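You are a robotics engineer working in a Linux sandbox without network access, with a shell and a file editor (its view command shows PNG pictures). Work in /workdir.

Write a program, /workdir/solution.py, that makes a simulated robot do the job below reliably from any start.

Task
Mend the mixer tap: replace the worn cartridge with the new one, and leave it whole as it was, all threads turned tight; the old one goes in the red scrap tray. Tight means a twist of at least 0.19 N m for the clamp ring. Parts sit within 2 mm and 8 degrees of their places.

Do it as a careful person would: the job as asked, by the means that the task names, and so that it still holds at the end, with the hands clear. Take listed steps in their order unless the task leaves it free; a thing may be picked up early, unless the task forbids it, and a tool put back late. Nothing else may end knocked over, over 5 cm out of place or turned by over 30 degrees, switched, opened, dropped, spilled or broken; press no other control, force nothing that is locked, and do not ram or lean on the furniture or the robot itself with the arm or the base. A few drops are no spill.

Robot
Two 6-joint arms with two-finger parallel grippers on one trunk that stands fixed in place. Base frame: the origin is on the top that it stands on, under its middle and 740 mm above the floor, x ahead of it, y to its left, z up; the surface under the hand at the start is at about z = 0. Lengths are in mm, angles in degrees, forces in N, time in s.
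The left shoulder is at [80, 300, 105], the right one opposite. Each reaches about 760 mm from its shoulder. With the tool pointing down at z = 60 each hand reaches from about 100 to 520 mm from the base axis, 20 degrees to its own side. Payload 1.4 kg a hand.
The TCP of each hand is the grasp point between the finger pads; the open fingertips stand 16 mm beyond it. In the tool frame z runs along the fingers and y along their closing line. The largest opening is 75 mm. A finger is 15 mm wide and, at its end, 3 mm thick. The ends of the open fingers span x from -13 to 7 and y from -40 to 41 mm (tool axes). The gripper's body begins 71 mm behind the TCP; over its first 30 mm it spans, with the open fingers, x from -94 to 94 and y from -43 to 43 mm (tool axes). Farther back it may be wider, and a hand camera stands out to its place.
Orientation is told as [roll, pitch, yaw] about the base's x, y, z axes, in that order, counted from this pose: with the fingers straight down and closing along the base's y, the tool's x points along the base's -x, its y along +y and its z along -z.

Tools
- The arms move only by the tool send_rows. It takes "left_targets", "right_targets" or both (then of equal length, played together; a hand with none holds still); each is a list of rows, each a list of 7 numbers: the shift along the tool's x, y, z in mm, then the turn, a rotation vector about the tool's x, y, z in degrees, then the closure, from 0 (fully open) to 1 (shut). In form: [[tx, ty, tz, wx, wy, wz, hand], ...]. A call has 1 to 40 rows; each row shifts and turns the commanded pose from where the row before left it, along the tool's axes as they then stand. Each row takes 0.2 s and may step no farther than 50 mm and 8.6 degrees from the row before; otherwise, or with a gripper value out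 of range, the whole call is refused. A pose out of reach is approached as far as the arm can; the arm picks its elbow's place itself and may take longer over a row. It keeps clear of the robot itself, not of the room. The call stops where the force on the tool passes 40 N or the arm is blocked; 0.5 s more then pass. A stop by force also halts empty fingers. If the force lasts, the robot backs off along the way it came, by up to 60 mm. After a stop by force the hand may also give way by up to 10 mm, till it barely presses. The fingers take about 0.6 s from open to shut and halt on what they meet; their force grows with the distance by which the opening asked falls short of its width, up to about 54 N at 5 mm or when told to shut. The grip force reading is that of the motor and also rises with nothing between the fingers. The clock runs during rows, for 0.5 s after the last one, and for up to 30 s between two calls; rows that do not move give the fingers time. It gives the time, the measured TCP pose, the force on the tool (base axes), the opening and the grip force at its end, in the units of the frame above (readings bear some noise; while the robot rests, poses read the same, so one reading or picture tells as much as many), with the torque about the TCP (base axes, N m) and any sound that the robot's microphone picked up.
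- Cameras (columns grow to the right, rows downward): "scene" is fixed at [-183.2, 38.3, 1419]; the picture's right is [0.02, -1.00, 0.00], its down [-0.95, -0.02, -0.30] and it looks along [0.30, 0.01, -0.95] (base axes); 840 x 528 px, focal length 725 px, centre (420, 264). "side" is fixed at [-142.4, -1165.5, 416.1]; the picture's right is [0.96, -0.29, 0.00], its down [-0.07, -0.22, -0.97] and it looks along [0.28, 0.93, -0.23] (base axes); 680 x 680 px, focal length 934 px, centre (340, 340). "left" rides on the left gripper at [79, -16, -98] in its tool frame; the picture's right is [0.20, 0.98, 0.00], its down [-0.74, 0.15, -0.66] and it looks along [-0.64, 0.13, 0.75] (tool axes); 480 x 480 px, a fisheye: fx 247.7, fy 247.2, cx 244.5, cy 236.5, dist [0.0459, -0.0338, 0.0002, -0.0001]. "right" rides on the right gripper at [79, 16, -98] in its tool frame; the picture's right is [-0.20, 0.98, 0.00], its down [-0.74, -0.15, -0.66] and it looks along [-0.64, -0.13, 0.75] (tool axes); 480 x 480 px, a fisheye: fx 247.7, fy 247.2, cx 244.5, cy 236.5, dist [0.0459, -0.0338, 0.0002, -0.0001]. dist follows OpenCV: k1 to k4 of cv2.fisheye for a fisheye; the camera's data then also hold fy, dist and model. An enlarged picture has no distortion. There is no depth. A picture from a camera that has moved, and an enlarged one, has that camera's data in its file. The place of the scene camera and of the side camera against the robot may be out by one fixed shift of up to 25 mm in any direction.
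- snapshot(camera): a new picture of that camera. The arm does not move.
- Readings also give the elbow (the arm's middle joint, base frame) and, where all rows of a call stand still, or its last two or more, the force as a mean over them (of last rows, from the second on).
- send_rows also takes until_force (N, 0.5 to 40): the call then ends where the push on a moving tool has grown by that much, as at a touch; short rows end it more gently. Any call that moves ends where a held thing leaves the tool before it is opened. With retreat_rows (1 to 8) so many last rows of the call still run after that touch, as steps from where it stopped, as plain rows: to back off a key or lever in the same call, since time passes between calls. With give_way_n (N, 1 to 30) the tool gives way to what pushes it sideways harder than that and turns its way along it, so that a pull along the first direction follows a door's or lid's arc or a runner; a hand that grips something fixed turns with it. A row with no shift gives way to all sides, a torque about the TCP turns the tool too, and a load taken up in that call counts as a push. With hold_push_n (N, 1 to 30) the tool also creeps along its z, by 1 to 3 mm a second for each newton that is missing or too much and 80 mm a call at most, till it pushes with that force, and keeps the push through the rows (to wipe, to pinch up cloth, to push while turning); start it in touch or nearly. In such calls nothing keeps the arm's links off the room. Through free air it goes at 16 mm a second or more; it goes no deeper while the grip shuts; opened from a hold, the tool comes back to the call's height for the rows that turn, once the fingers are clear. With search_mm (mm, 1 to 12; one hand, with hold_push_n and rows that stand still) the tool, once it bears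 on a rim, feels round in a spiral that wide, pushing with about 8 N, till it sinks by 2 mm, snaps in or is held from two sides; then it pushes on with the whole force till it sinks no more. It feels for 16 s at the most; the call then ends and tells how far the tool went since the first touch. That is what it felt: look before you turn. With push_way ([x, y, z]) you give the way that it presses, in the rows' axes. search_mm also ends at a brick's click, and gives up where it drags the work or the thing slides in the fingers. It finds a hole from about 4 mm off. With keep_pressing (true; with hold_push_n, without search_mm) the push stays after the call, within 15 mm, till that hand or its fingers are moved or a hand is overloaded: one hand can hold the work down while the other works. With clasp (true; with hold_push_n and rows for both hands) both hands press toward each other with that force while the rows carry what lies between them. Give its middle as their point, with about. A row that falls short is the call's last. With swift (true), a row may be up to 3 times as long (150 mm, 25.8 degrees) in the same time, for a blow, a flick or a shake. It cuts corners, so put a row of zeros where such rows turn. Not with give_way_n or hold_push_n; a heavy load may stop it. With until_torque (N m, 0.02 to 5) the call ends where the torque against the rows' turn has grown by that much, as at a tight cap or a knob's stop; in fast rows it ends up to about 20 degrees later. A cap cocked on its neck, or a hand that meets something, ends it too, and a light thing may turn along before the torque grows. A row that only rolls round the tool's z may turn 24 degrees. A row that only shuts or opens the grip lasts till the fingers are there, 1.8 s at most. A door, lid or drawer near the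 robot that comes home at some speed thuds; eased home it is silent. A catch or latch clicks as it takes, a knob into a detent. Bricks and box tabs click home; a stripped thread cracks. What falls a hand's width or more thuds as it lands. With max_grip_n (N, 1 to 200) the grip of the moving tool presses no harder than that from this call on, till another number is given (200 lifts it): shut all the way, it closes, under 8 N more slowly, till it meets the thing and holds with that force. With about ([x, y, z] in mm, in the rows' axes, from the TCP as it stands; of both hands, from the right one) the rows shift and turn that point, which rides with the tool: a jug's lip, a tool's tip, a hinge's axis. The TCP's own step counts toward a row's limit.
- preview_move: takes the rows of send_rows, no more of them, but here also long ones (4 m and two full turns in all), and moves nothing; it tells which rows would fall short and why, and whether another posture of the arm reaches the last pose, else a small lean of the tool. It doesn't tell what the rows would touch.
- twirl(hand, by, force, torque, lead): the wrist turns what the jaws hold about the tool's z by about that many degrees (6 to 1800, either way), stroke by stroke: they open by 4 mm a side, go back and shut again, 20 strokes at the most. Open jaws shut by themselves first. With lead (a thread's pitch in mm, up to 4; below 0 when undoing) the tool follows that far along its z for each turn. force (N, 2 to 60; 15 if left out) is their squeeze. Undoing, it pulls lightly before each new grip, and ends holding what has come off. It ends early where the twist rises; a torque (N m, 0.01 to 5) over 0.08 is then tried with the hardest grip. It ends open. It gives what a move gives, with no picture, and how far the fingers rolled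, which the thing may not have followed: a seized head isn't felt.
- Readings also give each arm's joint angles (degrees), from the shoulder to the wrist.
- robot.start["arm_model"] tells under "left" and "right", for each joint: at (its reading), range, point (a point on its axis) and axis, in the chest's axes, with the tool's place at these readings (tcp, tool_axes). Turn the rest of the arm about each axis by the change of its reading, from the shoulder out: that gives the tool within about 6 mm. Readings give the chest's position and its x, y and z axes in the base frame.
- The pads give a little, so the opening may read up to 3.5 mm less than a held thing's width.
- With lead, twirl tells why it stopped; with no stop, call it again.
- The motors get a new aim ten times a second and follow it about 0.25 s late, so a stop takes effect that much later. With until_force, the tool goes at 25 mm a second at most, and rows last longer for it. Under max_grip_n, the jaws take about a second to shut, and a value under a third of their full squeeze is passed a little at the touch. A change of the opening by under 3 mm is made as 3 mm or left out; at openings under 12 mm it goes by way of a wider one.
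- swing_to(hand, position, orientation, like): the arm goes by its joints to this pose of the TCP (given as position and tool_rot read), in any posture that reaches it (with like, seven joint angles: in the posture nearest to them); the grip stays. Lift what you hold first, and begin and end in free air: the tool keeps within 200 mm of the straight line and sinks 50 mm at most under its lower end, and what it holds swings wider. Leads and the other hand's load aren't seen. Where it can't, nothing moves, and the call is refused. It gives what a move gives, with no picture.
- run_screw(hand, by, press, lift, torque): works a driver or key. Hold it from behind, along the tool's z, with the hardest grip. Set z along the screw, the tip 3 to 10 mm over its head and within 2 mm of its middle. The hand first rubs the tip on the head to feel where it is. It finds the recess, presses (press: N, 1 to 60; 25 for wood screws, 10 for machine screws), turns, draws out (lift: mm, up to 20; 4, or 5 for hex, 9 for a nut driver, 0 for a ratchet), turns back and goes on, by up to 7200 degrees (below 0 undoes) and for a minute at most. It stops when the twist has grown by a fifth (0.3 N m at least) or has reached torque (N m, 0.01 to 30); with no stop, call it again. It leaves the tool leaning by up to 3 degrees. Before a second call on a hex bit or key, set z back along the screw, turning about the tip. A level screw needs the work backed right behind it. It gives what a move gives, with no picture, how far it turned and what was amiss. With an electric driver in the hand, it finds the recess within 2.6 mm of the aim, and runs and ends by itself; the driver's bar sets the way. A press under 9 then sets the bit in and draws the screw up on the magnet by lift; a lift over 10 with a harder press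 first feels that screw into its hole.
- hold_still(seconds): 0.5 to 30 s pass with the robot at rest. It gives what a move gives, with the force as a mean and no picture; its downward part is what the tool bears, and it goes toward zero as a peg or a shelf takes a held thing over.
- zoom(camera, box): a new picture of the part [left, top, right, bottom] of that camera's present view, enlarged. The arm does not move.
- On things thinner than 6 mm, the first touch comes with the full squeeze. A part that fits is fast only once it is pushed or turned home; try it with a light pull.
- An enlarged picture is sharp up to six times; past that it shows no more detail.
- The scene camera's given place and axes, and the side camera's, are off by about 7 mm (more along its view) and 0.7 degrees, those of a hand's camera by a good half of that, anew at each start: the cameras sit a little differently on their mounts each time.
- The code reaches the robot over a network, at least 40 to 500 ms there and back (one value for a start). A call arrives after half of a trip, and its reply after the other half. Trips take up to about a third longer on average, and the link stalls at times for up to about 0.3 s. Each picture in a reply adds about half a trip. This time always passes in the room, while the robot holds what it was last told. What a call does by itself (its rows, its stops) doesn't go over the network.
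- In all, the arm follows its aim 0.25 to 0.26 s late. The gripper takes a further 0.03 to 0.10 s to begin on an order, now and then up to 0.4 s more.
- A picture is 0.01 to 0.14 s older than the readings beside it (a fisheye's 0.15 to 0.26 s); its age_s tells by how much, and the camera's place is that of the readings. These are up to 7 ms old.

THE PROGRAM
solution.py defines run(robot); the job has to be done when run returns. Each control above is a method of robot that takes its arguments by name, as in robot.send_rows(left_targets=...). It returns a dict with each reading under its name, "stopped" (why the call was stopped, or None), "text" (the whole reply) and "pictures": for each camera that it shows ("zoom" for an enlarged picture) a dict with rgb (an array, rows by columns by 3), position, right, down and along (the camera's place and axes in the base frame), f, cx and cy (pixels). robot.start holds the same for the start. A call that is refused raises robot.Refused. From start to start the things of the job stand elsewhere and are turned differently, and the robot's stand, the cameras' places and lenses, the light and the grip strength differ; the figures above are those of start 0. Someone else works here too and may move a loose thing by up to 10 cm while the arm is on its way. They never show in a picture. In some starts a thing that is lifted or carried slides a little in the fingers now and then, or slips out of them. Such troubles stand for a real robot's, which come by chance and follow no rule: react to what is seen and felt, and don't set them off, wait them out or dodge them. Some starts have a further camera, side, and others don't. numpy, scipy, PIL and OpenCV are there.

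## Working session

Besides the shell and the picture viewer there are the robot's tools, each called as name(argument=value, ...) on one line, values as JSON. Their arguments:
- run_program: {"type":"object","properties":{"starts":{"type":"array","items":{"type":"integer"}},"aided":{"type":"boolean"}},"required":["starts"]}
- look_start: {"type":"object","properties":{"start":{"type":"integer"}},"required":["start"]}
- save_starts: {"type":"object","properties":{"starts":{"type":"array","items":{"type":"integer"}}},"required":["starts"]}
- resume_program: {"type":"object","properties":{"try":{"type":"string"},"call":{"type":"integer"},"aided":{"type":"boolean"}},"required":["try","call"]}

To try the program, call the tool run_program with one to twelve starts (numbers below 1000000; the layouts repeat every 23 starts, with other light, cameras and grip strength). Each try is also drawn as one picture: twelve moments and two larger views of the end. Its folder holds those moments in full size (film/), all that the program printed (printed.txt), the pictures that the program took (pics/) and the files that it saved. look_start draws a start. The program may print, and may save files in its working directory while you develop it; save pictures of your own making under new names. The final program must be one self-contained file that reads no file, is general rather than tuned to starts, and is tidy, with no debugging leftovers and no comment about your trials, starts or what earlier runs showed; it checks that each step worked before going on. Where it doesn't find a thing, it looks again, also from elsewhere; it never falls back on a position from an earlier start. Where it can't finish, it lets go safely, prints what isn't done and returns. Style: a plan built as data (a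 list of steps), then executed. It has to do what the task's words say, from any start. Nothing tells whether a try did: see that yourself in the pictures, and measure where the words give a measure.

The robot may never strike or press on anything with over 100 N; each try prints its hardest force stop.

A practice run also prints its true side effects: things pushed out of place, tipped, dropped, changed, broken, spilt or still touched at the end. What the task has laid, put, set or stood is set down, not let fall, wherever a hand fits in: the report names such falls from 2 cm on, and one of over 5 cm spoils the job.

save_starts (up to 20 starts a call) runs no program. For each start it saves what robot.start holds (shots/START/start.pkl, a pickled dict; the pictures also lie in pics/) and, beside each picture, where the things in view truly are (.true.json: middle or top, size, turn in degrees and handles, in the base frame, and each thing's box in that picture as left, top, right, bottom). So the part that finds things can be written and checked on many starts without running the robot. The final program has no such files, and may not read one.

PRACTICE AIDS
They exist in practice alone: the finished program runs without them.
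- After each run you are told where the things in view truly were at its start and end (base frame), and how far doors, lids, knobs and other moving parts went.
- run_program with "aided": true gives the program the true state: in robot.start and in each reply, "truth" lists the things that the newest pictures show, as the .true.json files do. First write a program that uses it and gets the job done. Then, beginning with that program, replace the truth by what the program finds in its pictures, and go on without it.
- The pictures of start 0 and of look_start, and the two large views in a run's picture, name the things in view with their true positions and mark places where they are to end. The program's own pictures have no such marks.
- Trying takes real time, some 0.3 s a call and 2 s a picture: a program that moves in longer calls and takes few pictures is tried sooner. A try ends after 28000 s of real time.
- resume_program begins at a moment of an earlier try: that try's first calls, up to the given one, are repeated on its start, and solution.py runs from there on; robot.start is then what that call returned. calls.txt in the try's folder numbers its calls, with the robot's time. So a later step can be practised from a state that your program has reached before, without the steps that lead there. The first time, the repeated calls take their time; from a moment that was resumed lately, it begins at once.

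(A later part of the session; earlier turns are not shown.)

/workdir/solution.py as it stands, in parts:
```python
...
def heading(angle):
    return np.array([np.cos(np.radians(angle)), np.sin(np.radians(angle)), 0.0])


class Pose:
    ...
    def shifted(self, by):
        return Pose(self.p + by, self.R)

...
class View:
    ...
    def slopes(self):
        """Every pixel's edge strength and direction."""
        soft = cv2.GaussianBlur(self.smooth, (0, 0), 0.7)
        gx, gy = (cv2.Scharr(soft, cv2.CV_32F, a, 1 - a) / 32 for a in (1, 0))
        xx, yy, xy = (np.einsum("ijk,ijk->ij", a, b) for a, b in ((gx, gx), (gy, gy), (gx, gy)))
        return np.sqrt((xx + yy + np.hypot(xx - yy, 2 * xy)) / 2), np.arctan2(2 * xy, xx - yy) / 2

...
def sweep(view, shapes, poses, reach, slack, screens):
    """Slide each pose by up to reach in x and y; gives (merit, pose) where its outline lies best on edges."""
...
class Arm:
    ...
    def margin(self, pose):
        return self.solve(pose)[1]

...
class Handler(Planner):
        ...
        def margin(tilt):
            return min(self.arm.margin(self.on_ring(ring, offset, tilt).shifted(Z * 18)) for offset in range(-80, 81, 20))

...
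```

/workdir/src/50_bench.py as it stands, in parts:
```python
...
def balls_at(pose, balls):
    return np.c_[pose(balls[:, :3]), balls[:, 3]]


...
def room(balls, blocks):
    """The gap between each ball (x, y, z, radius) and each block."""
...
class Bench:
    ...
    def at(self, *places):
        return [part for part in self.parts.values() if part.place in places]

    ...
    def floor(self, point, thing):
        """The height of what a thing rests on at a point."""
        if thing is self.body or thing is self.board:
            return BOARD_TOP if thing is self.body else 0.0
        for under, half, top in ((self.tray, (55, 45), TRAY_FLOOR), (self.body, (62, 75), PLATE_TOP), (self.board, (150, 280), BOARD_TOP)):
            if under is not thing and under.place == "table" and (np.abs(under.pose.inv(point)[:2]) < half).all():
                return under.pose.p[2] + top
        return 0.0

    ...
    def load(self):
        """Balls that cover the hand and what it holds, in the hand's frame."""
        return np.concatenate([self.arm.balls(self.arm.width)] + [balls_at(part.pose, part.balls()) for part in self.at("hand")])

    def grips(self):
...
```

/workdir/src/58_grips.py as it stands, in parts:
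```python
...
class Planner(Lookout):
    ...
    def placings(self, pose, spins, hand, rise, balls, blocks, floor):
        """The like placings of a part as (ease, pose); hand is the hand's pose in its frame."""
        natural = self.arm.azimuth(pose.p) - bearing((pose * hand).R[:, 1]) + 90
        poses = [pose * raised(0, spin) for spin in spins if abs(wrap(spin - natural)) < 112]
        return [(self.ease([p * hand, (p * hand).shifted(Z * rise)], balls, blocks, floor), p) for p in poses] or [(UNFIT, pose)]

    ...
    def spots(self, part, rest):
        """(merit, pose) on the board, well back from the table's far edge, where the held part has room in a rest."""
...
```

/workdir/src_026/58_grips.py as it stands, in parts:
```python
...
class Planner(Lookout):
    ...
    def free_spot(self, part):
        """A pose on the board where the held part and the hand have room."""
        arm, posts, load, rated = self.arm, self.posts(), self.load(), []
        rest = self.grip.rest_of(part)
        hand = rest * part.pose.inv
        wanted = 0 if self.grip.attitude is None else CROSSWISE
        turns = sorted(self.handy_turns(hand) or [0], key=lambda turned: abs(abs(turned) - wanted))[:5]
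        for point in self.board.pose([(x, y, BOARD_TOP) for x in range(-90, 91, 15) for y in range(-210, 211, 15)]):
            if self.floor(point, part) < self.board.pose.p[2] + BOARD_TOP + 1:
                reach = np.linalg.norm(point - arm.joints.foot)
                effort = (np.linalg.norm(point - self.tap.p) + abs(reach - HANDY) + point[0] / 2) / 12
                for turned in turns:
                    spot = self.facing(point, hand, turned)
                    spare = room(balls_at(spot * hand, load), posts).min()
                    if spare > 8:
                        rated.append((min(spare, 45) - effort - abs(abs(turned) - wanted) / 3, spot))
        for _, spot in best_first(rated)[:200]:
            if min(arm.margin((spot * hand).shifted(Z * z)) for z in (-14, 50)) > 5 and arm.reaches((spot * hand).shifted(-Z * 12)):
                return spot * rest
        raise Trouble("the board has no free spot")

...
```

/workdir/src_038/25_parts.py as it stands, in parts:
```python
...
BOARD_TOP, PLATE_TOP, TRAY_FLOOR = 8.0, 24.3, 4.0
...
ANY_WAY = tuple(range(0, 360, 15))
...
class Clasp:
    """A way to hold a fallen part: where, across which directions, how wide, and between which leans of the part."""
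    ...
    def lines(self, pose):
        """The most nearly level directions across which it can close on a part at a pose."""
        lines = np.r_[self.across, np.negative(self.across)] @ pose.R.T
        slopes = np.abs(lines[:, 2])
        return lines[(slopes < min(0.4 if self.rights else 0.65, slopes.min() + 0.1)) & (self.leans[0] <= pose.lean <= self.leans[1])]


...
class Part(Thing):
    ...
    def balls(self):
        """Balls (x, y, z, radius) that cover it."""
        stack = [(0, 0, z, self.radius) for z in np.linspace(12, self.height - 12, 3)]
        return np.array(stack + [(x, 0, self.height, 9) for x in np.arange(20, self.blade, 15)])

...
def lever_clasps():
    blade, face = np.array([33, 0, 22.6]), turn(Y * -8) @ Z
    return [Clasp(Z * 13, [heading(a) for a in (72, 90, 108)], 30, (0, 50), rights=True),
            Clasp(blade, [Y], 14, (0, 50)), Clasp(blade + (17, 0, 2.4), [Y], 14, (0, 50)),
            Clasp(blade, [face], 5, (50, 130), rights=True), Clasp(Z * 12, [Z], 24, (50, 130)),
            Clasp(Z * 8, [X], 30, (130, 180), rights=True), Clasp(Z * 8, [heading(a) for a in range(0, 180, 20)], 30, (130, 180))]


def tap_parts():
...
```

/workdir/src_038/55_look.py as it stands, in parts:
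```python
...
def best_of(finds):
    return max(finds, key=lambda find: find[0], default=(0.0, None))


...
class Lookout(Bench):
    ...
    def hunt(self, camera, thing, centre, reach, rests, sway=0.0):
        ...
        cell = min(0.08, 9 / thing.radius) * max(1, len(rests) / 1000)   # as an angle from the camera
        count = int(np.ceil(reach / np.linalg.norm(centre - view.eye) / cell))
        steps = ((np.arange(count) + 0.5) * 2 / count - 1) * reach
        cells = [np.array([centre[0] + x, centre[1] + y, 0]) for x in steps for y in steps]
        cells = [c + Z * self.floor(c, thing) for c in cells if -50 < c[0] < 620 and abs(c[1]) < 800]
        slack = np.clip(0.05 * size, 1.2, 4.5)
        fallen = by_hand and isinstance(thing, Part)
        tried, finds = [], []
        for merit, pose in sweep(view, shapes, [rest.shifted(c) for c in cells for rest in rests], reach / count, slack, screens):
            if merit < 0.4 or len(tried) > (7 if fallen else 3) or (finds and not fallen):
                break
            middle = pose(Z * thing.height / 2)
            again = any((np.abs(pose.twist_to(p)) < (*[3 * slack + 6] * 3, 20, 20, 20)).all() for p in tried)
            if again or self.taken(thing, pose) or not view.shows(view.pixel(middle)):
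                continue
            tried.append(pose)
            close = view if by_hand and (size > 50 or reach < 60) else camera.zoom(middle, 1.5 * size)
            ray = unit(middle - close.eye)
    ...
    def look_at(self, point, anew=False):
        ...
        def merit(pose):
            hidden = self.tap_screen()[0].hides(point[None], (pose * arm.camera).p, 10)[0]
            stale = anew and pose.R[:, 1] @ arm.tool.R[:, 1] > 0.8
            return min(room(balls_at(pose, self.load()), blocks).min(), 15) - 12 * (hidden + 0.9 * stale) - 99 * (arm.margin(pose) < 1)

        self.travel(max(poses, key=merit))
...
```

```bash
cd /workdir && sed -n 1440,1925p solution.py
```

```text
        blocks, gapes = self.blocks(part, floor), {g: self.arm.balls(min(clasp.width + g, FULL_OPENING)) for g in (GAPE, 10)}
        for tilt in range(-42, 55, 6):
            hand = pinching(part.pose(clasp.point), attitude(bearing(line) - 90, tilt))
            for gape, balls in gapes.items():
                ease = self.ease([hand, hand.shifted(Z * 50)], balls, blocks, floor)
                if ease > UNFIT:
                    yield ease - abs(tilt - 10) / 12 - (GAPE - gape) / 3 + 3 * clasp.rights, gape, hand
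                    break

    def clasping_grip(self, part, to_right):
        """A grip on a part that lies anyhow; if asked and where possible, one by which it can be turned toward upright."""
        pose, floor, rated = part.pose, part.underside(part.pose), []
        for clasp in part.clasps:
            balls = self.arm.balls(clasp.width + GAPE)
            for line in clasp.lines(pose):
                level = unit(line * (1, 1, 0))
                squared = Pose(pose(clasp.point), swivel(line, level) @ pose.R) * Pose(-clasp.point)
                ends = [(0, squared.R)] + (rightings(squared, level) if to_right and clasp.rights else [])
                rests = [(merit, part.resting(R)) for merit, R in ends]
                for ease, gape, hand in self.clasp_hands(part, clasp, line, floor):
                    held = squared.inv * hand
                    rated += [(ease + merit, rest, Grip(held, clasp.width, gape, (rest.R, squared.R)))
                              for merit, rest in rests if lowest(rest * held, balls) > 0]
        for merit, rest, grip in self.best_first(rated)[:150]:
            hand = grip.on(pose)
            if len(self.handy_turns(rest * grip.hand)) > 1 and self.arm.reaches([hand.shifted(Z * 50), hand], grip.opening):
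                return grip
        return None

    def choose_grip(self, part, for_tap):
        grip = None
        if part.place == "tap" or part.pose.lean < part.stands:
            grip = (for_tap and self.upright_grip(part, True)) or self.upright_grip(part, False)
        if not grip and part.place == "table":
            grip = self.clasping_grip(part, for_tap)
        if not grip:
            self.make_room(self.world(part).p)
            self.lose(part, f"the {part.name} is out of reach")
        return grip

    def facing(self, point, hand, turned):
        """The frame at a point in which the hand faces away from its arm, turned by an angle."""
        return upright(point, self.arm.azimuth(point) + turned + 90 - bearing(hand.R[:, 1]))

    def handy_turns(self, hand):
        """The turns from facing outward at which the arm can hold the hand in this way over the board."""
        point = self.arm.joints.foot + self.arm.outward(self.tap.p) * HANDY + Z * BOARD_TOP
        return [turned for turned in range(-180, 180, 15) if self.arm.margin(self.facing(point, hand, turned) * hand) > 8]

    def spots(self, part, rest):
        """(merit, pose) on the board, well back from the table's far edge, where the held part has room in a rest."""
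        foot, blocks, hand, rated = self.arm.joints.foot, self.blocks(), rest * part.pose.inv, []
        next_hand = [(*unit(rest.R[:, 2] * (1, 1, 0) + Z) * out, radius) for out, radius in ((90, 40), (170, 60))]
        balls = np.r_[balls_at(hand, self.load()), next_hand]
        turns = sorted((awkwardness(part, rest, hand, turned), turned) for turned in self.handy_turns(hand) or [0])[:5]
        for point in self.board.pose([(x, y, BOARD_TOP) for x in range(-105, 106, 15) for y in range(-225, 226, 15)]):
            if self.floor(point, part) < self.board.pose.p[2] + BOARD_TOP + 1:
                effort = np.linalg.norm(point - self.tap.p) + abs(np.linalg.norm(point - foot) - HANDY) + point[0]
                for awkward, turned in turns:
                    spot = self.facing(point, hand, turned)
                    spare = room(balls_at(spot, balls), blocks).min()
                    if spare > 8:
                        rated.append((min(spare, 38) - effort / 12 - awkward / 3, spot * rest))
        return rated

    def free_spot(self, part):
        for rest in self.grip.rests_of(part):
            for _, spot in self.best_first(self.spots(part, rest)):
                hand = spot * part.pose.inv
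                poses = [hand.shifted(by) for by in (Z * 50, -Z * 14, hand.R[:, 2] * -30)]
                nearer = [pose.shifted(-12 * self.arm.outward(pose.p)) for pose in poses]
                if all(self.arm.margin(pose) > 4 for pose in poses) and self.arm.reaches(nearer, self.grip.opening):
                    return spot
        raise Trouble("the board has no free spot")

    def tray_spot(self, part):
        rest, blocks = self.grip.rests_of(part)[-1], self.blocks()
        balls = np.r_[self.arm.balls(self.grip.opening), balls_at(part.pose, part.balls() * (1, 1, 1, 0.7))]
        spots = {x: self.tray.pose * upright((x, 0, TRAY_FLOOR)) for x in (0, -22, 22)}
        return best_of([(ease - abs(x), spot) for x in spots
                        for ease, spot in self.placings(spots[x], ANY_WAY, rest * part.pose.inv, 55, balls, blocks, 0)])[1] * rest

# ---------------------------------------------------------------- handling the parts

THREAD_PITCH = 1.5
RING_LOOSE = 96.0   # height of the clamp ring's foot when it rests on the thread
FIRM, AT_STOP = 0.35, 0.6   # N m at the wrist, which include the wrist's own friction
PUSHES = (14, 24, 33)


class Handler(Planner):
    def see(self, part):
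        """Look at a part before taking it; tells whether it is about as it was thought to be."""
        before = self.world(part)
        if part.place == "tap":
            self.see_on_tap(part)
        else:
            self.see_on_table(part)
        return (np.abs(before.twist_to(self.world(part))) < 10).all()

    def over(self, part, hand):
        """A pose of the hand raised until the fingertips are clear of a part."""
        balls = balls_at(self.world(part), part.balls())
        top = self.tap.p[2] + self.tap_top() if part.place == "tap" else (balls[:, 2] + balls[:, 3]).max() - 4
        return hand.shifted(Z * (top + 28 - hand(PINCH)[2]))

    def pick(self, part, for_tap):
        """Take a part from the tap or the table."""
        arm, on_tap = self.arm, part.place == "tap"
        for _ in range(3):
            self.grip = grip = self.choose_grip(part, for_tap)
            arm.grip(grip.opening)
            self.travel(self.over(part, grip.on(self.world(part))))
            if self.see(part):
                break
        self.go(self.over(part, grip.on(self.world(part))).shifted(-Z * 4), shake=True)
        self.go(grip.on(self.world(part)).shifted(Z * 3), until_force=12)
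        need(self.see(part), f"the {part.name} has shifted")
        self.settle(grip.on(self.world(part)))
        arm.grip(0)
        if not self.grips():
            self.lose(part, f"the fingers missed the {part.name}")
        part.place, part.pose = "hand", grip.squared(arm.tool.inv * self.world(part))
        if on_tap:
            self.pull(part)
        else:
            self.go(arm.goal.shifted(Z * 28), pace=4)

    def steer(self, part, upright_as, rise, pace):
        """Aim the held part up or down, righting it and giving way sideways, since the arm leans under load."""
        arm, pose, felt = self.arm, self.world(part), self.arm.reading("wrist_force")[:2]
        twist = np.r_[0.25 * (felt - felt.clip(-3, 3)), rise, 0.6 * pose.twist_to(upright_as)[3:]]
        goal = pose.nudged(twist) * pose.inv * arm.goal
        self.go(arm.lifted(goal, goal.p[2]) if rise > 0 else goal, pace=pace)
        need(self.grips(), f"the {part.name} has left the fingers")

    def pull(self, part):
        """Draw the held part straight up until it is clear of the tap."""
        arm, start, slack = self.arm, self.world(part), self.arm.goal
        for _ in range(22):
            lag, clear = arm.goal.p[2] - arm.tool.p[2], self.tap.inv(self.world(part).p)[2] - part.entry
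            if clear > 6 and lag < 12:
                return
            if (clear > 14 and lag > 25) or arm.reading("wrist_force")[2] < -PUSHES[-1]:
                break
            if lag > 12:
                stopped = arm.strain(8)
                need(not stopped, stopped)
            else:
                self.steer(part, start, 8, pace=4)
        self.go(slack, pace=4)
        raise Trouble(f"the {part.name} does not come off")

    def hold(self, part, for_tap=False):
        """Have a part in the hand; for the tap, by way of standing it up or of a handier spot if need be."""
        for count in range(12):
            self.tries = max(self.tries, count - 2)
            self.locate(part)
            if part.place != "hand":
                self.pick(part, for_tap)
            if self.see_in_hand(part) and (not for_tap or self.suits_tap(part)):
                return
            self.lay_aside(part)
        raise Trouble(f"no grip on the {part.name} will do")

    def suits_tap(self, part):
        return not self.grip.attitudes and self.tap_placing(part, part.pose.inv)[0] > UNFIT

    def release(self):
        self.arm.grip(self.grip.opening)
        if not self.arm.aim_known:
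            self.arm.reset_aim()

    def set_down(self, part, spot):
        """Lower the held part onto a spot under it until it touches, let go, and see where it has come to rest."""
        arm, seen = self.arm, self.see_in_hand(part)
        self.go((spot * part.pose.inv).shifted(Z * (9 if seen else 20)), shake=True)
        for force in (5, 10):
            arm.line((spot * part.pose.inv).shifted(-Z * 14), pace=2.5, until_force=force)
            above = self.world(part).p[2] - spot.p[2]
            if above < 4.5:
                break
        if seen and above > 8:
            self.blocked.append(post(*spot.p[:2], 15, spot.p[2] + above))
        need((abs(above) < 8 or not seen) and self.grips(), f"the {part.name} did not come down on its spot")
        stands = seen and not self.grip.attitudes
        self.put(part, "table" if stands else "lost", self.world(part))
        self.release()
        if stands:
            self.go(self.over(part, arm.goal))
            self.see_on_table(part)
        else:
            self.go(arm.goal.shifted(-arm.goal.R[:, 2] * 30))
            self.go(arm.lifted(arm.goal, arm.goal.p[2] + 25))
            self.locate(part)

    def lay_aside(self, part):
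        """Set the held part down on a free spot."""
        spot = self.free_spot(part)
        self.travel((spot * part.pose.inv).shifted(Z * 20))
        self.set_down(part, spot)

    def see_over_tap(self, part, focus):
        need(self.see_in_hand(part, self.see_tap(focus=focus, radius=48)), f"the {part.name} does not show in the hand")

    def align(self, part, height, spin):
        """Bring the held part over the tap, with its foot at a height."""
        for _ in range(5):
            self.see_over_tap(part, height + 5)
            goal = self.tap * raised(height, spin)
            miss = self.world(part).twist_to(goal)
            if np.linalg.norm(miss[:2]) < 0.9 and abs(miss[2]) < 3 and np.linalg.norm(miss[3:]) < 1.2:
                return
            self.settle(goal * part.pose.inv)
        need(np.linalg.norm(miss[:2]) < 2.5, f"the {part.name} does not line up with the tap")

    def press(self, part, force, spin):
        """Push the held part down until the wrist feels a force or the part snaps in."""
        for _ in range(30):
            missing = force - self.arm.reading("wrist_force")[2]
            if missing < 0 or self.arm.snapped:
                return
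            self.steer(part, self.tap * raised(0, spin), -np.clip(missing / 2, 3, 6), pace=2)
        raise Trouble(f"the {part.name} meets no resistance")

    def push_home(self, part, home, forces, spin):
        """Push the held part onto the tap, by harder and harder forces until it is home, and let go."""
        tap, self.arm.snapped = self.tap, False
        for force in forces:
            self.press(part, force, spin)
            self.see_over_tap(part, home + 20)
            reached = self.tap.inv * self.world(part)
            if self.arm.snapped if part.snaps else reached.p[2] < home + 0.7:
                break
        self.body.pose = tap  # the loaded arm bends, which made the tap seem lower
        self.go(tap * reached * part.pose.inv, pace=4)
        self.put(part, "tap", tap * reached)
        self.release()

    # ---- the thread

    def on_ring(self, ring, offset, tilt):
        return pinching(self.tap(Z * (ring.pose.p[2] + ring.pinch)), attitude(self.arm.azimuth(self.tap.p) + offset, tilt))

    def ring_tilt(self, ring):
        """The least tilt of the hand with which the wrist has room for whole strokes."""
        def margin(tilt):
            return min(self.arm.margin(self.on_ring(ring, offset, tilt).shifted(Z * 18)) for offset in range(-80, 81, 20))

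        return max(range(0, 21, 4), key=lambda tilt: min(margin(tilt), 2))

    def over_ring(self):
        return pinching(self.tap(Z * 168), attitude(self.arm.azimuth(self.tap.p), 20))

    def roll(self, by, rise=0.0, **options):
        """Turn the hand about the tap's axis, counterclockwise from above."""
        axis, n = upright(self.tap(Z * 105)), int(1 + abs(by) / 8)
        start = axis.inv * self.arm.goal
        return self.arm.follow([axis * raised(rise * min(1, 3 * k / n), by * k / n) * start for k in range(1, n + 1)], **options)

    def rolled(self):
        return wrap(bearing(self.arm.goal.R[:, 1]) - 90 - self.arm.azimuth(self.tap.p))

    def roll_to(self, offset):
        stopped = self.roll(offset - self.rolled())
        need(not stopped, stopped)

    def take_ring(self, ring, offset, tilt):
        """Shut the fingers on the ring, with the hand turned by offset from facing outward."""
        arm, self.grip = self.arm, Grip(Pose(), ring.width)
        self.release()
        if np.linalg.norm(arm.tool(PINCH) - self.on_ring(ring, 0, tilt)(PINCH)) > 15:
            self.travel(self.over_ring())
            self.see_on_tap(ring)
            self.go(self.over_ring(), shake=True)
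            self.go(self.on_ring(ring, 0, tilt), until_force=12)
        self.roll_to(offset)
        self.see_on_tap(ring)
        self.settle(self.on_ring(ring, offset, tilt))
        arm.grip(0)
        need(self.grips(), "the fingers missed the clamp ring")

    def leave_ring(self, ring):
        self.release()
        self.roll_to(0)
        self.see_on_tap(ring)
        self.go(self.over_ring())


# ---------------------------------------------------------------- the job

class Job(Handler):
    def find_tap(self):
        self.locate(self.body)
        self.arm = self.arm_near(self.tap.p)

    def spot_tap(self, camera, sway=0.0):
        """The tap's pose as a camera whose own place is not yet known well shows it."""
        pose = self.hunt(camera, self.body, self.tap.p, 70, [raised(0, self.tap.yaw)], sway)[1]
        if not pose:
            self.lose(self.body, "the tap is not where it was")
        return pose

    def calibrate(self):
        """Learn where the camera sits on the hand, and the joints' offsets from several views of the tap."""
        arm = self.arm
        arm.grip(FULL_OPENING)
        self.travel(Pose(self.tap(Z * 215), attitude(arm.azimuth(self.tap.p), 25)))
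        view = arm.zoom(arm.tool.p, 62)
        fit = fit_pose([view], fingers(arm.width), arm.tool, doubt(arm.tool, 4.5, sway=0.35, pivot=view.eye), tries=6)
        need(fit.share > 0.7, "the fingers do not show clearly")
        arm.mount = arm.mount * arm.tool.inv * fit.pose
        self.body.pose = self.spot_tap(arm, sway=3)
        sightings, guess = [], upright((*self.tap.p[:2], BOARD_TOP + 120), self.tap.yaw)
        for tilt, roll in ((25, 0), (17, 55), (17, -55), (35, 0)):
            if sightings:
                self.travel(Pose(self.tap(Z * 195), attitude(arm.azimuth(self.tap.p), tilt) @ turn(Z * roll)))
            self.see_tap(focus=110, radius=55, shift=4, sway=2 / (1 + len(sightings)))
            sightings.append((arm.angles, arm.tool.inv * self.tap * raised(120)))
            middle, misfit = arm.learn(sightings, guess)
            self.body.pose = middle * raised(-120)
        need(misfit < 6, "the views of the tap do not agree")

    def survey(self):
        """Match the overhead camera to the arm by the tap, and find the other things."""
        self.stow()
        self.overhead.shift += self.tap.p - self.spot_tap(self.overhead).p
        picture = self.overhead.snapshot()
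        for thing in (self.board, self.tray, self.parts["new"]):
            self.locate(thing)
        self.before, self.first_places = picture, self.cover("tap", "table")

    def take_off(self, part):
        self.locate(part)
        if part.place != "table":
            self.hold(part)
            self.lay_aside(part)

    def unscrew(self, ring):
        """Turn the ring stroke by stroke, pulling lightly, until it lifts off its thread."""
        self.locate(ring)
        if ring.place != "tap":
            return
        arm, tilt = self.arm, self.ring_tilt(ring)
        for _ in range(18):
            self.take_ring(ring, -82, tilt)
            level = arm.tool.p[2]
            stopped = self.roll(164, rise=10)
            need(not stopped, stopped)
            free = arm.tool.p[2] - level > 5 and ring.pose.p[2] > RING_LOOSE - 1.5
            self.go(arm.goal.shifted(-Z * (13 if free else 9)), pace=3)
            ring.pose = raised(min(RING_LOOSE, ring.pose.p[2] + THREAD_PITCH / 2))
            if free:
                return self.leave_ring(ring)
        raise Trouble("the clamp ring does not come off its thread")

    def in_tray(self, part):
        middle = self.tray.pose.inv(self.world(part)(Z * part.height / 2))
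        return part.place == "table" and (np.abs(middle) < (46, 36, part.height / 2 + 12)).all()

    def scrap(self, part):
        """Set a part down in the tray; one that has fallen in is set down anew, if it can be gripped."""
        for thing in (self.tray, part):
            self.locate(thing)
        if self.in_tray(part) and self.tries > 2:
            return
        self.hold(part)
        self.travel((self.tray_spot(part) * part.pose.inv).shifted(Z * 55))
        self.see_on_table(self.tray)
        spot = self.tray_spot(part)
        self.travel((spot * part.pose.inv).shifted(Z * 45))
        self.set_down(part, spot)
        need(self.in_tray(part), f"the {part.name} is not in the tray")

    def install(self, part):
        """Set a part on the tap and push it home; the clamp ring only as far as its thread."""
        arm, loose = self.arm, part is self.parts["ring"]
        home = RING_LOOSE if loose else part.seat
        self.hold(part, for_tap=True)
        seat = self.tap_placing(part, part.pose.inv)[1]
        spin = (self.tap.inv * seat).yaw
        self.travel((seat * part.pose.inv).shifted(Z * (part.entry + 12 - part.seat)))
        if part.mouth < part.entry:
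            self.align(part, part.entry + 10, spin)
        self.align(part, part.mouth + 6, spin)
        self.push_home(part, home, (7,) if loose else PUSHES, spin)
        self.see_on_tap(part)
        self.go(self.over(part, arm.goal))
        need(part.pose.p[2] < home + 1.8 and part.pose.lean < 4, f"the {part.name} does not sit in its place")
        need(arm.snapped or not part.snaps, f"the {part.name} has not snapped home")

    def tighten(self, ring):
        """Screw the ring down until it meets its stop, or stays firm while the fingers slip."""
        self.locate(ring)
        if ring.place != "tap":
            self.install(ring)
        arm, tilt = self.arm, self.ring_tilt(ring)
        for _ in range(18):
            self.take_ring(ring, 82, tilt)
            stopped = self.roll(-150, rise=-6, until_torque=0.2)
            ring.pose = raised(max(ring.seat, ring.pose.p[2] - THREAD_PITCH * 0.4))
            twists = []
            while stopped and len(twists) < 18 and max(twists, default=0) < AT_STOP and self.rolled() > -85:
                self.roll(-3)
                twists.append(arm.reading("wrist_torque")[2])
            if max(twists, default=0) > AT_STOP or sum(twist > FIRM for twist in twists) > 10:
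                self.roll(4)
                self.leave_ring(ring)
                need(ring.pose.p[2] < ring.seat + 1, "the clamp ring has jammed on its thread")
                for part in self.at("tap"):
                    part.pose = raised(part.seat)
                return
        raise Trouble("the clamp ring does not come tight")

    # ---- when a step fails

    def recover(self):
        """Get the hand clear, leaving behind a part that sticks in the tap."""
        arm = self.arm
        if arm.closure == 1 and self.grips():
            arm.reset_aim()
        for part in self.at("hand"):
            pose = self.world(part)
            if not self.grips():
                self.put(part, "lost", pose)
            elif (np.abs(self.tap.inv(pose.p) - Z * part.seat) < (8, 8, part.mouth - part.seat + 2)).all():
                self.put(part, "tap", pose)
        if not self.at("hand"):
            self.release()
        if arm.tool.p[2] < 190:
            arm.line(arm.lifted(arm.goal, min(190, arm.tool.p[2] + 70)), pace=6)
        self.locate(self.body)

    def attempt(self, step, *parts):
        """Try a step until it has worked; gives the last trouble if it has not."""
        trouble = None
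        for count in range(7):
            self.tries = count
            try:
                if trouble:
                    self.recover()
                step(self, *parts)
                return None
            except (Trouble, self.robot.Refused) as error:
                trouble = str(error)
        return trouble

    def let_go(self):
        """Put down what the hand holds, where it is if it cannot be laid aside, and move the hand clear."""
        self.attempt(Job.recover)
        for part in self.at("hand"):
            if self.attempt(Job.lay_aside, part) and part.place == "hand":
                self.arm.line(self.arm.goal.shifted(-Z * self.arm.tool.p[2]), pace=4, until_force=6)
                self.put(part, "table", self.world(part))
                self.attempt(Job.recover)
        self.attempt(Job.stow)


PLAN = [
    ("find the tap", Job.find_tap),
    ("calibrate the arm at the tap", Job.calibrate),
    ("find the board, the tray and the new cartridge", Job.survey),
    ("take the lever off", Job.take_off, "lever"),
    ("take the dome cover off", Job.take_off, "dome"),
    ("unscrew the clamp ring", Job.unscrew, "ring"),
    ("take the clamp ring off", Job.take_off, "ring"),
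    ("put the worn cartridge in the scrap tray", Job.scrap, "worn"),
    ("put the new cartridge in", Job.install, "new"),
    ("set the clamp ring on", Job.install, "ring"),
    ("tighten the clamp ring", Job.tighten, "ring"),
    ("put the dome cover on", Job.install, "dome"),
    ("put the lever on", Job.install, "lever"),
    ("move the hand clear", Job.stow),
]


def run(robot):
    job = Job(robot)
    for number, (what, step, *names) in enumerate(PLAN):
        trouble = job.attempt(step, *(job.parts[name] for name in names))
        if trouble:
            job.let_go()
            print(f"Could not {what}: {trouble}.")
            print("Not done: " + "; ".join(entry[0] for entry in PLAN[number:]) + ".")
            return
    print("The tap is mended and the worn cartridge is in the scrap tray.")
```

```bash
cd /workdir && awk 'length>124 {print FILENAME":"FNR": "length}' src/*.py | head -40; python3 - <<'E'
import ast,re,collections
s=open('solution.py').read()
t=ast.parse(s)
defs=set()
for n in ast.walk(t):
    if isinstance(n,(ast.FunctionDef,ast.ClassDef)): defs.add(n.name)
    elif isinstance(n,ast.Name) and isinstance(n.ctx,ast.Store): defs.add(n.id)
    elif isinstance(n,ast.Attribute) and isinstance(n.ctx,ast.Store): defs.add(n.attr)
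    elif isinstance(n,ast.arg): defs.add(n.arg)
loads=collections.Counter()
for n in ast.walk(t):
    if isinstance(n,ast.Name) and isinstance(n.ctx,ast.Load): loads[n.id]+=1
    elif isinstance(n,ast.Attribute) and isinstance(n.ctx,ast.Load): loads[n.attr]+=1
print([d for d in defs if not loads[d]])
# per function unused locals / args
for f in ast.walk(t):
    if isinstance(f,ast.FunctionDef):
        st={n.id for n in ast.walk(f) if isinstance(n,ast.Name) and isinstance(n.ctx,ast.Store)}|{a.arg for a in f.args.args}
        ld={n.id for n in ast.walk(f) if isinstance(n,ast.Name) and isinstance(n.ctx,ast.Load)}
        u=st-ld-{'self','_'}
        if u: print(f.name,u)
E
grep -nE 'say\(|show\(|log_fit|dev_|open\(|pickle|truth' solution.py; tail -c 200 src/50_bench.py | cat -A | tail -3; tail -c 200 src/58_grips.py | cat -A | tail -3
```

```text
src/25_parts.py:10: 126
src/25_parts.py:23: 126
src/25_parts.py:63: 134
src/25_parts.py:120: 130
src/50_bench.py:47: 125
src/50_bench.py:129: 139
src/50_bench.py:158: 129
src/55_look.py:44: 126
src/55_look.py:66: 130
src/55_look.py:112: 125
src/55_look.py:117: 266
src/55_look.py:131: 135
src/55_look.py:139: 128
src/55_look.py:155: 125
src/55_look.py:195: 153
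src/58_grips.py:12: 126
src/58_grips.py:35: 129
src/58_grips.py:39: 125
src/58_grips.py:56: 184
src/58_grips.py:63: 125
src/58_grips.py:89: 241
src/58_grips.py:144: 130
src/60_job.py:55: 171
src/60_job.py:69: 172
src/60_job.py:184: 129
['run', '__mul__', '_', '__call__']
edges {'eye'}
        finally:$
            self.arm = working$
$
        return best_of([(ease - abs(x), spot) for x in spots$
                        for ease, spot in self.placings(spots[x], ANY_WAY, rest * part.pose.inv, 55, balls, blocks, 0)])[1] * rest$
$
```

```bash
cd /workdir && cp -r src src_039 && python3 - <<'E'
import re
def sub(path, a, b):
    s=open(path).read()
    assert s.count(a)==1,(path,a,s.count(a))
    open(path,'w').write(s.replace(a,b))
sub('src/25_parts.py','''        return lines[(slopes < min(0.4 if self.rights else 0.65, slopes.min() + 0.1)) & (self.leans[0] <= pose.lean <= self.leans[1])]
''','''        steepest = min(0.4 if self.rights else 0.65, slopes.min() + 0.1)
        return lines[(slopes < steepest) & (self.leans[0] <= pose.lean <= self.leans[1])]
''')
sub('src/25_parts.py','''            Clasp(Z * 8, [X], 30, (130, 180), rights=True), Clasp(Z * 8, [heading(a) for a in range(0, 180, 20)], 30, (130, 180))]
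''','''            Clasp(Z * 8, [X], 30, (130, 180), rights=True),
            Clasp(Z * 8, [heading(a) for a in range(0, 180, 20)], 30, (130, 180))]
''')
sub('src/50_bench.py','''        for under, half, top in ((self.tray, (55, 45), TRAY_FLOOR), (self.body, (62, 75), PLATE_TOP), (self.board, (150, 280), BOARD_TOP)):
''','''        for under, half, top in ((self.tray, (55, 45), TRAY_FLOOR), (self.body, (62, 75), PLATE_TOP),
                                 (self.board, (150, 280), BOARD_TOP)):
''')
sub('src/50_bench.py','''        return np.concatenate([self.arm.balls(self.arm.width)] + [balls_at(part.pose, part.balls()) for part in self.at("hand")])
''','''        held = [balls_at(part.pose, part.balls()) for part in self.at("hand")]
        return np.concatenate([self.arm.balls(self.arm.width), *held])
''')
sub('src/55_look.py','''        for merit, pose in sweep(view, shapes, [rest.shifted(c) for c in cells for rest in rests], reach / count, slack, screens):
''','''        poses = [rest.shifted(c) for c in cells for rest in rests]
        for merit, pose in sweep(view, shapes, poses, reach / count, slack, screens):
''')
sub('src/55_look.py','''            return min(room(balls_at(pose, self.load()), blocks).min(), 15) - 12 * (hidden + 0.9 * stale) - 99 * (arm.margin(pose) < 1)
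''','''            spare = min(room(balls_at(pose, self.load()), blocks).min(), 15)
            return spare - 12 * (hidden + 0.9 * stale) - 99 * (arm.margin(pose) < 1)
''')
sub('src/58_grips.py','''        return best_of([(ease - abs(x), spot) for x in spots
                        for ease, spot in self.placings(spots[x], ANY_WAY, rest * part.pose.inv, 55, balls, blocks, 0)])[1] * rest
''','''        hand = rest * part.pose.inv
        return best_of([(ease - abs(x), spot) for x in spots
                        for ease, spot in self.placings(spots[x], ANY_WAY, hand, 55, balls, blocks, 0)])[1] * rest
''')
import glob
fs=sorted(glob.glob('src/*.py'))
for f in fs[1:-1]:
    s=open(f).read().rstrip('\n')+'\n\n\n'
    open(f,'w').write(s)
E
sh dev/final.sh; grep -n -B3 '^# -----' solution.py | head -70; awk 'length>128 {print FNR": "length}' solution.py
```

```text
1934 solution.py
0
13-from scipy.optimize import least_squares
14-from scipy.spatial.transform import Rotation
15-
16:# ---------------------------------------------------------------- poses
--
91-    return upright(Z * z, yaw)
92-
93-
94:# ---------------------------------------------------------------- shapes and their outlines
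--
223-        return np.any([shape.hides(points, eye, margin) for shape in self.shapes], axis=0)
224-
225-
226:# ---------------------------------------------------------------- the parts (mm; z up from each part's foot)
--
367-    return {**parts, "new": Part("new cartridge", **cartridge, tint=(BLUE, True))}
368-
369-
370:# ---------------------------------------------------------------- fitting shapes to pictures
--
600-    return sorted(found, key=lambda pair: -pair[0])
601-
602-
603:# ---------------------------------------------------------------- one arm
--
889-    return [int(v) for v in (*(middle - half), *(middle + half))]
890-
891-
892:# ---------------------------------------------------------------- what is where
--
1125-            self.arm = working
1126-
1127-
1128:# ---------------------------------------------------------------- finding things
--
1383-        return fit.share > SEEN
1384-
1385-
1386:# ---------------------------------------------------------------- choosing grips and spots
--
1528-                        for ease, spot in self.placings(spots[x], ANY_WAY, hand, 55, balls, blocks, 0)])[1] * rest
1529-
1530-
1531:# ---------------------------------------------------------------- handling the parts
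--
1735-        self.go(self.over_ring())
1736-
1737-
1738:# ---------------------------------------------------------------- the job
1420: 129
1707: 129
```

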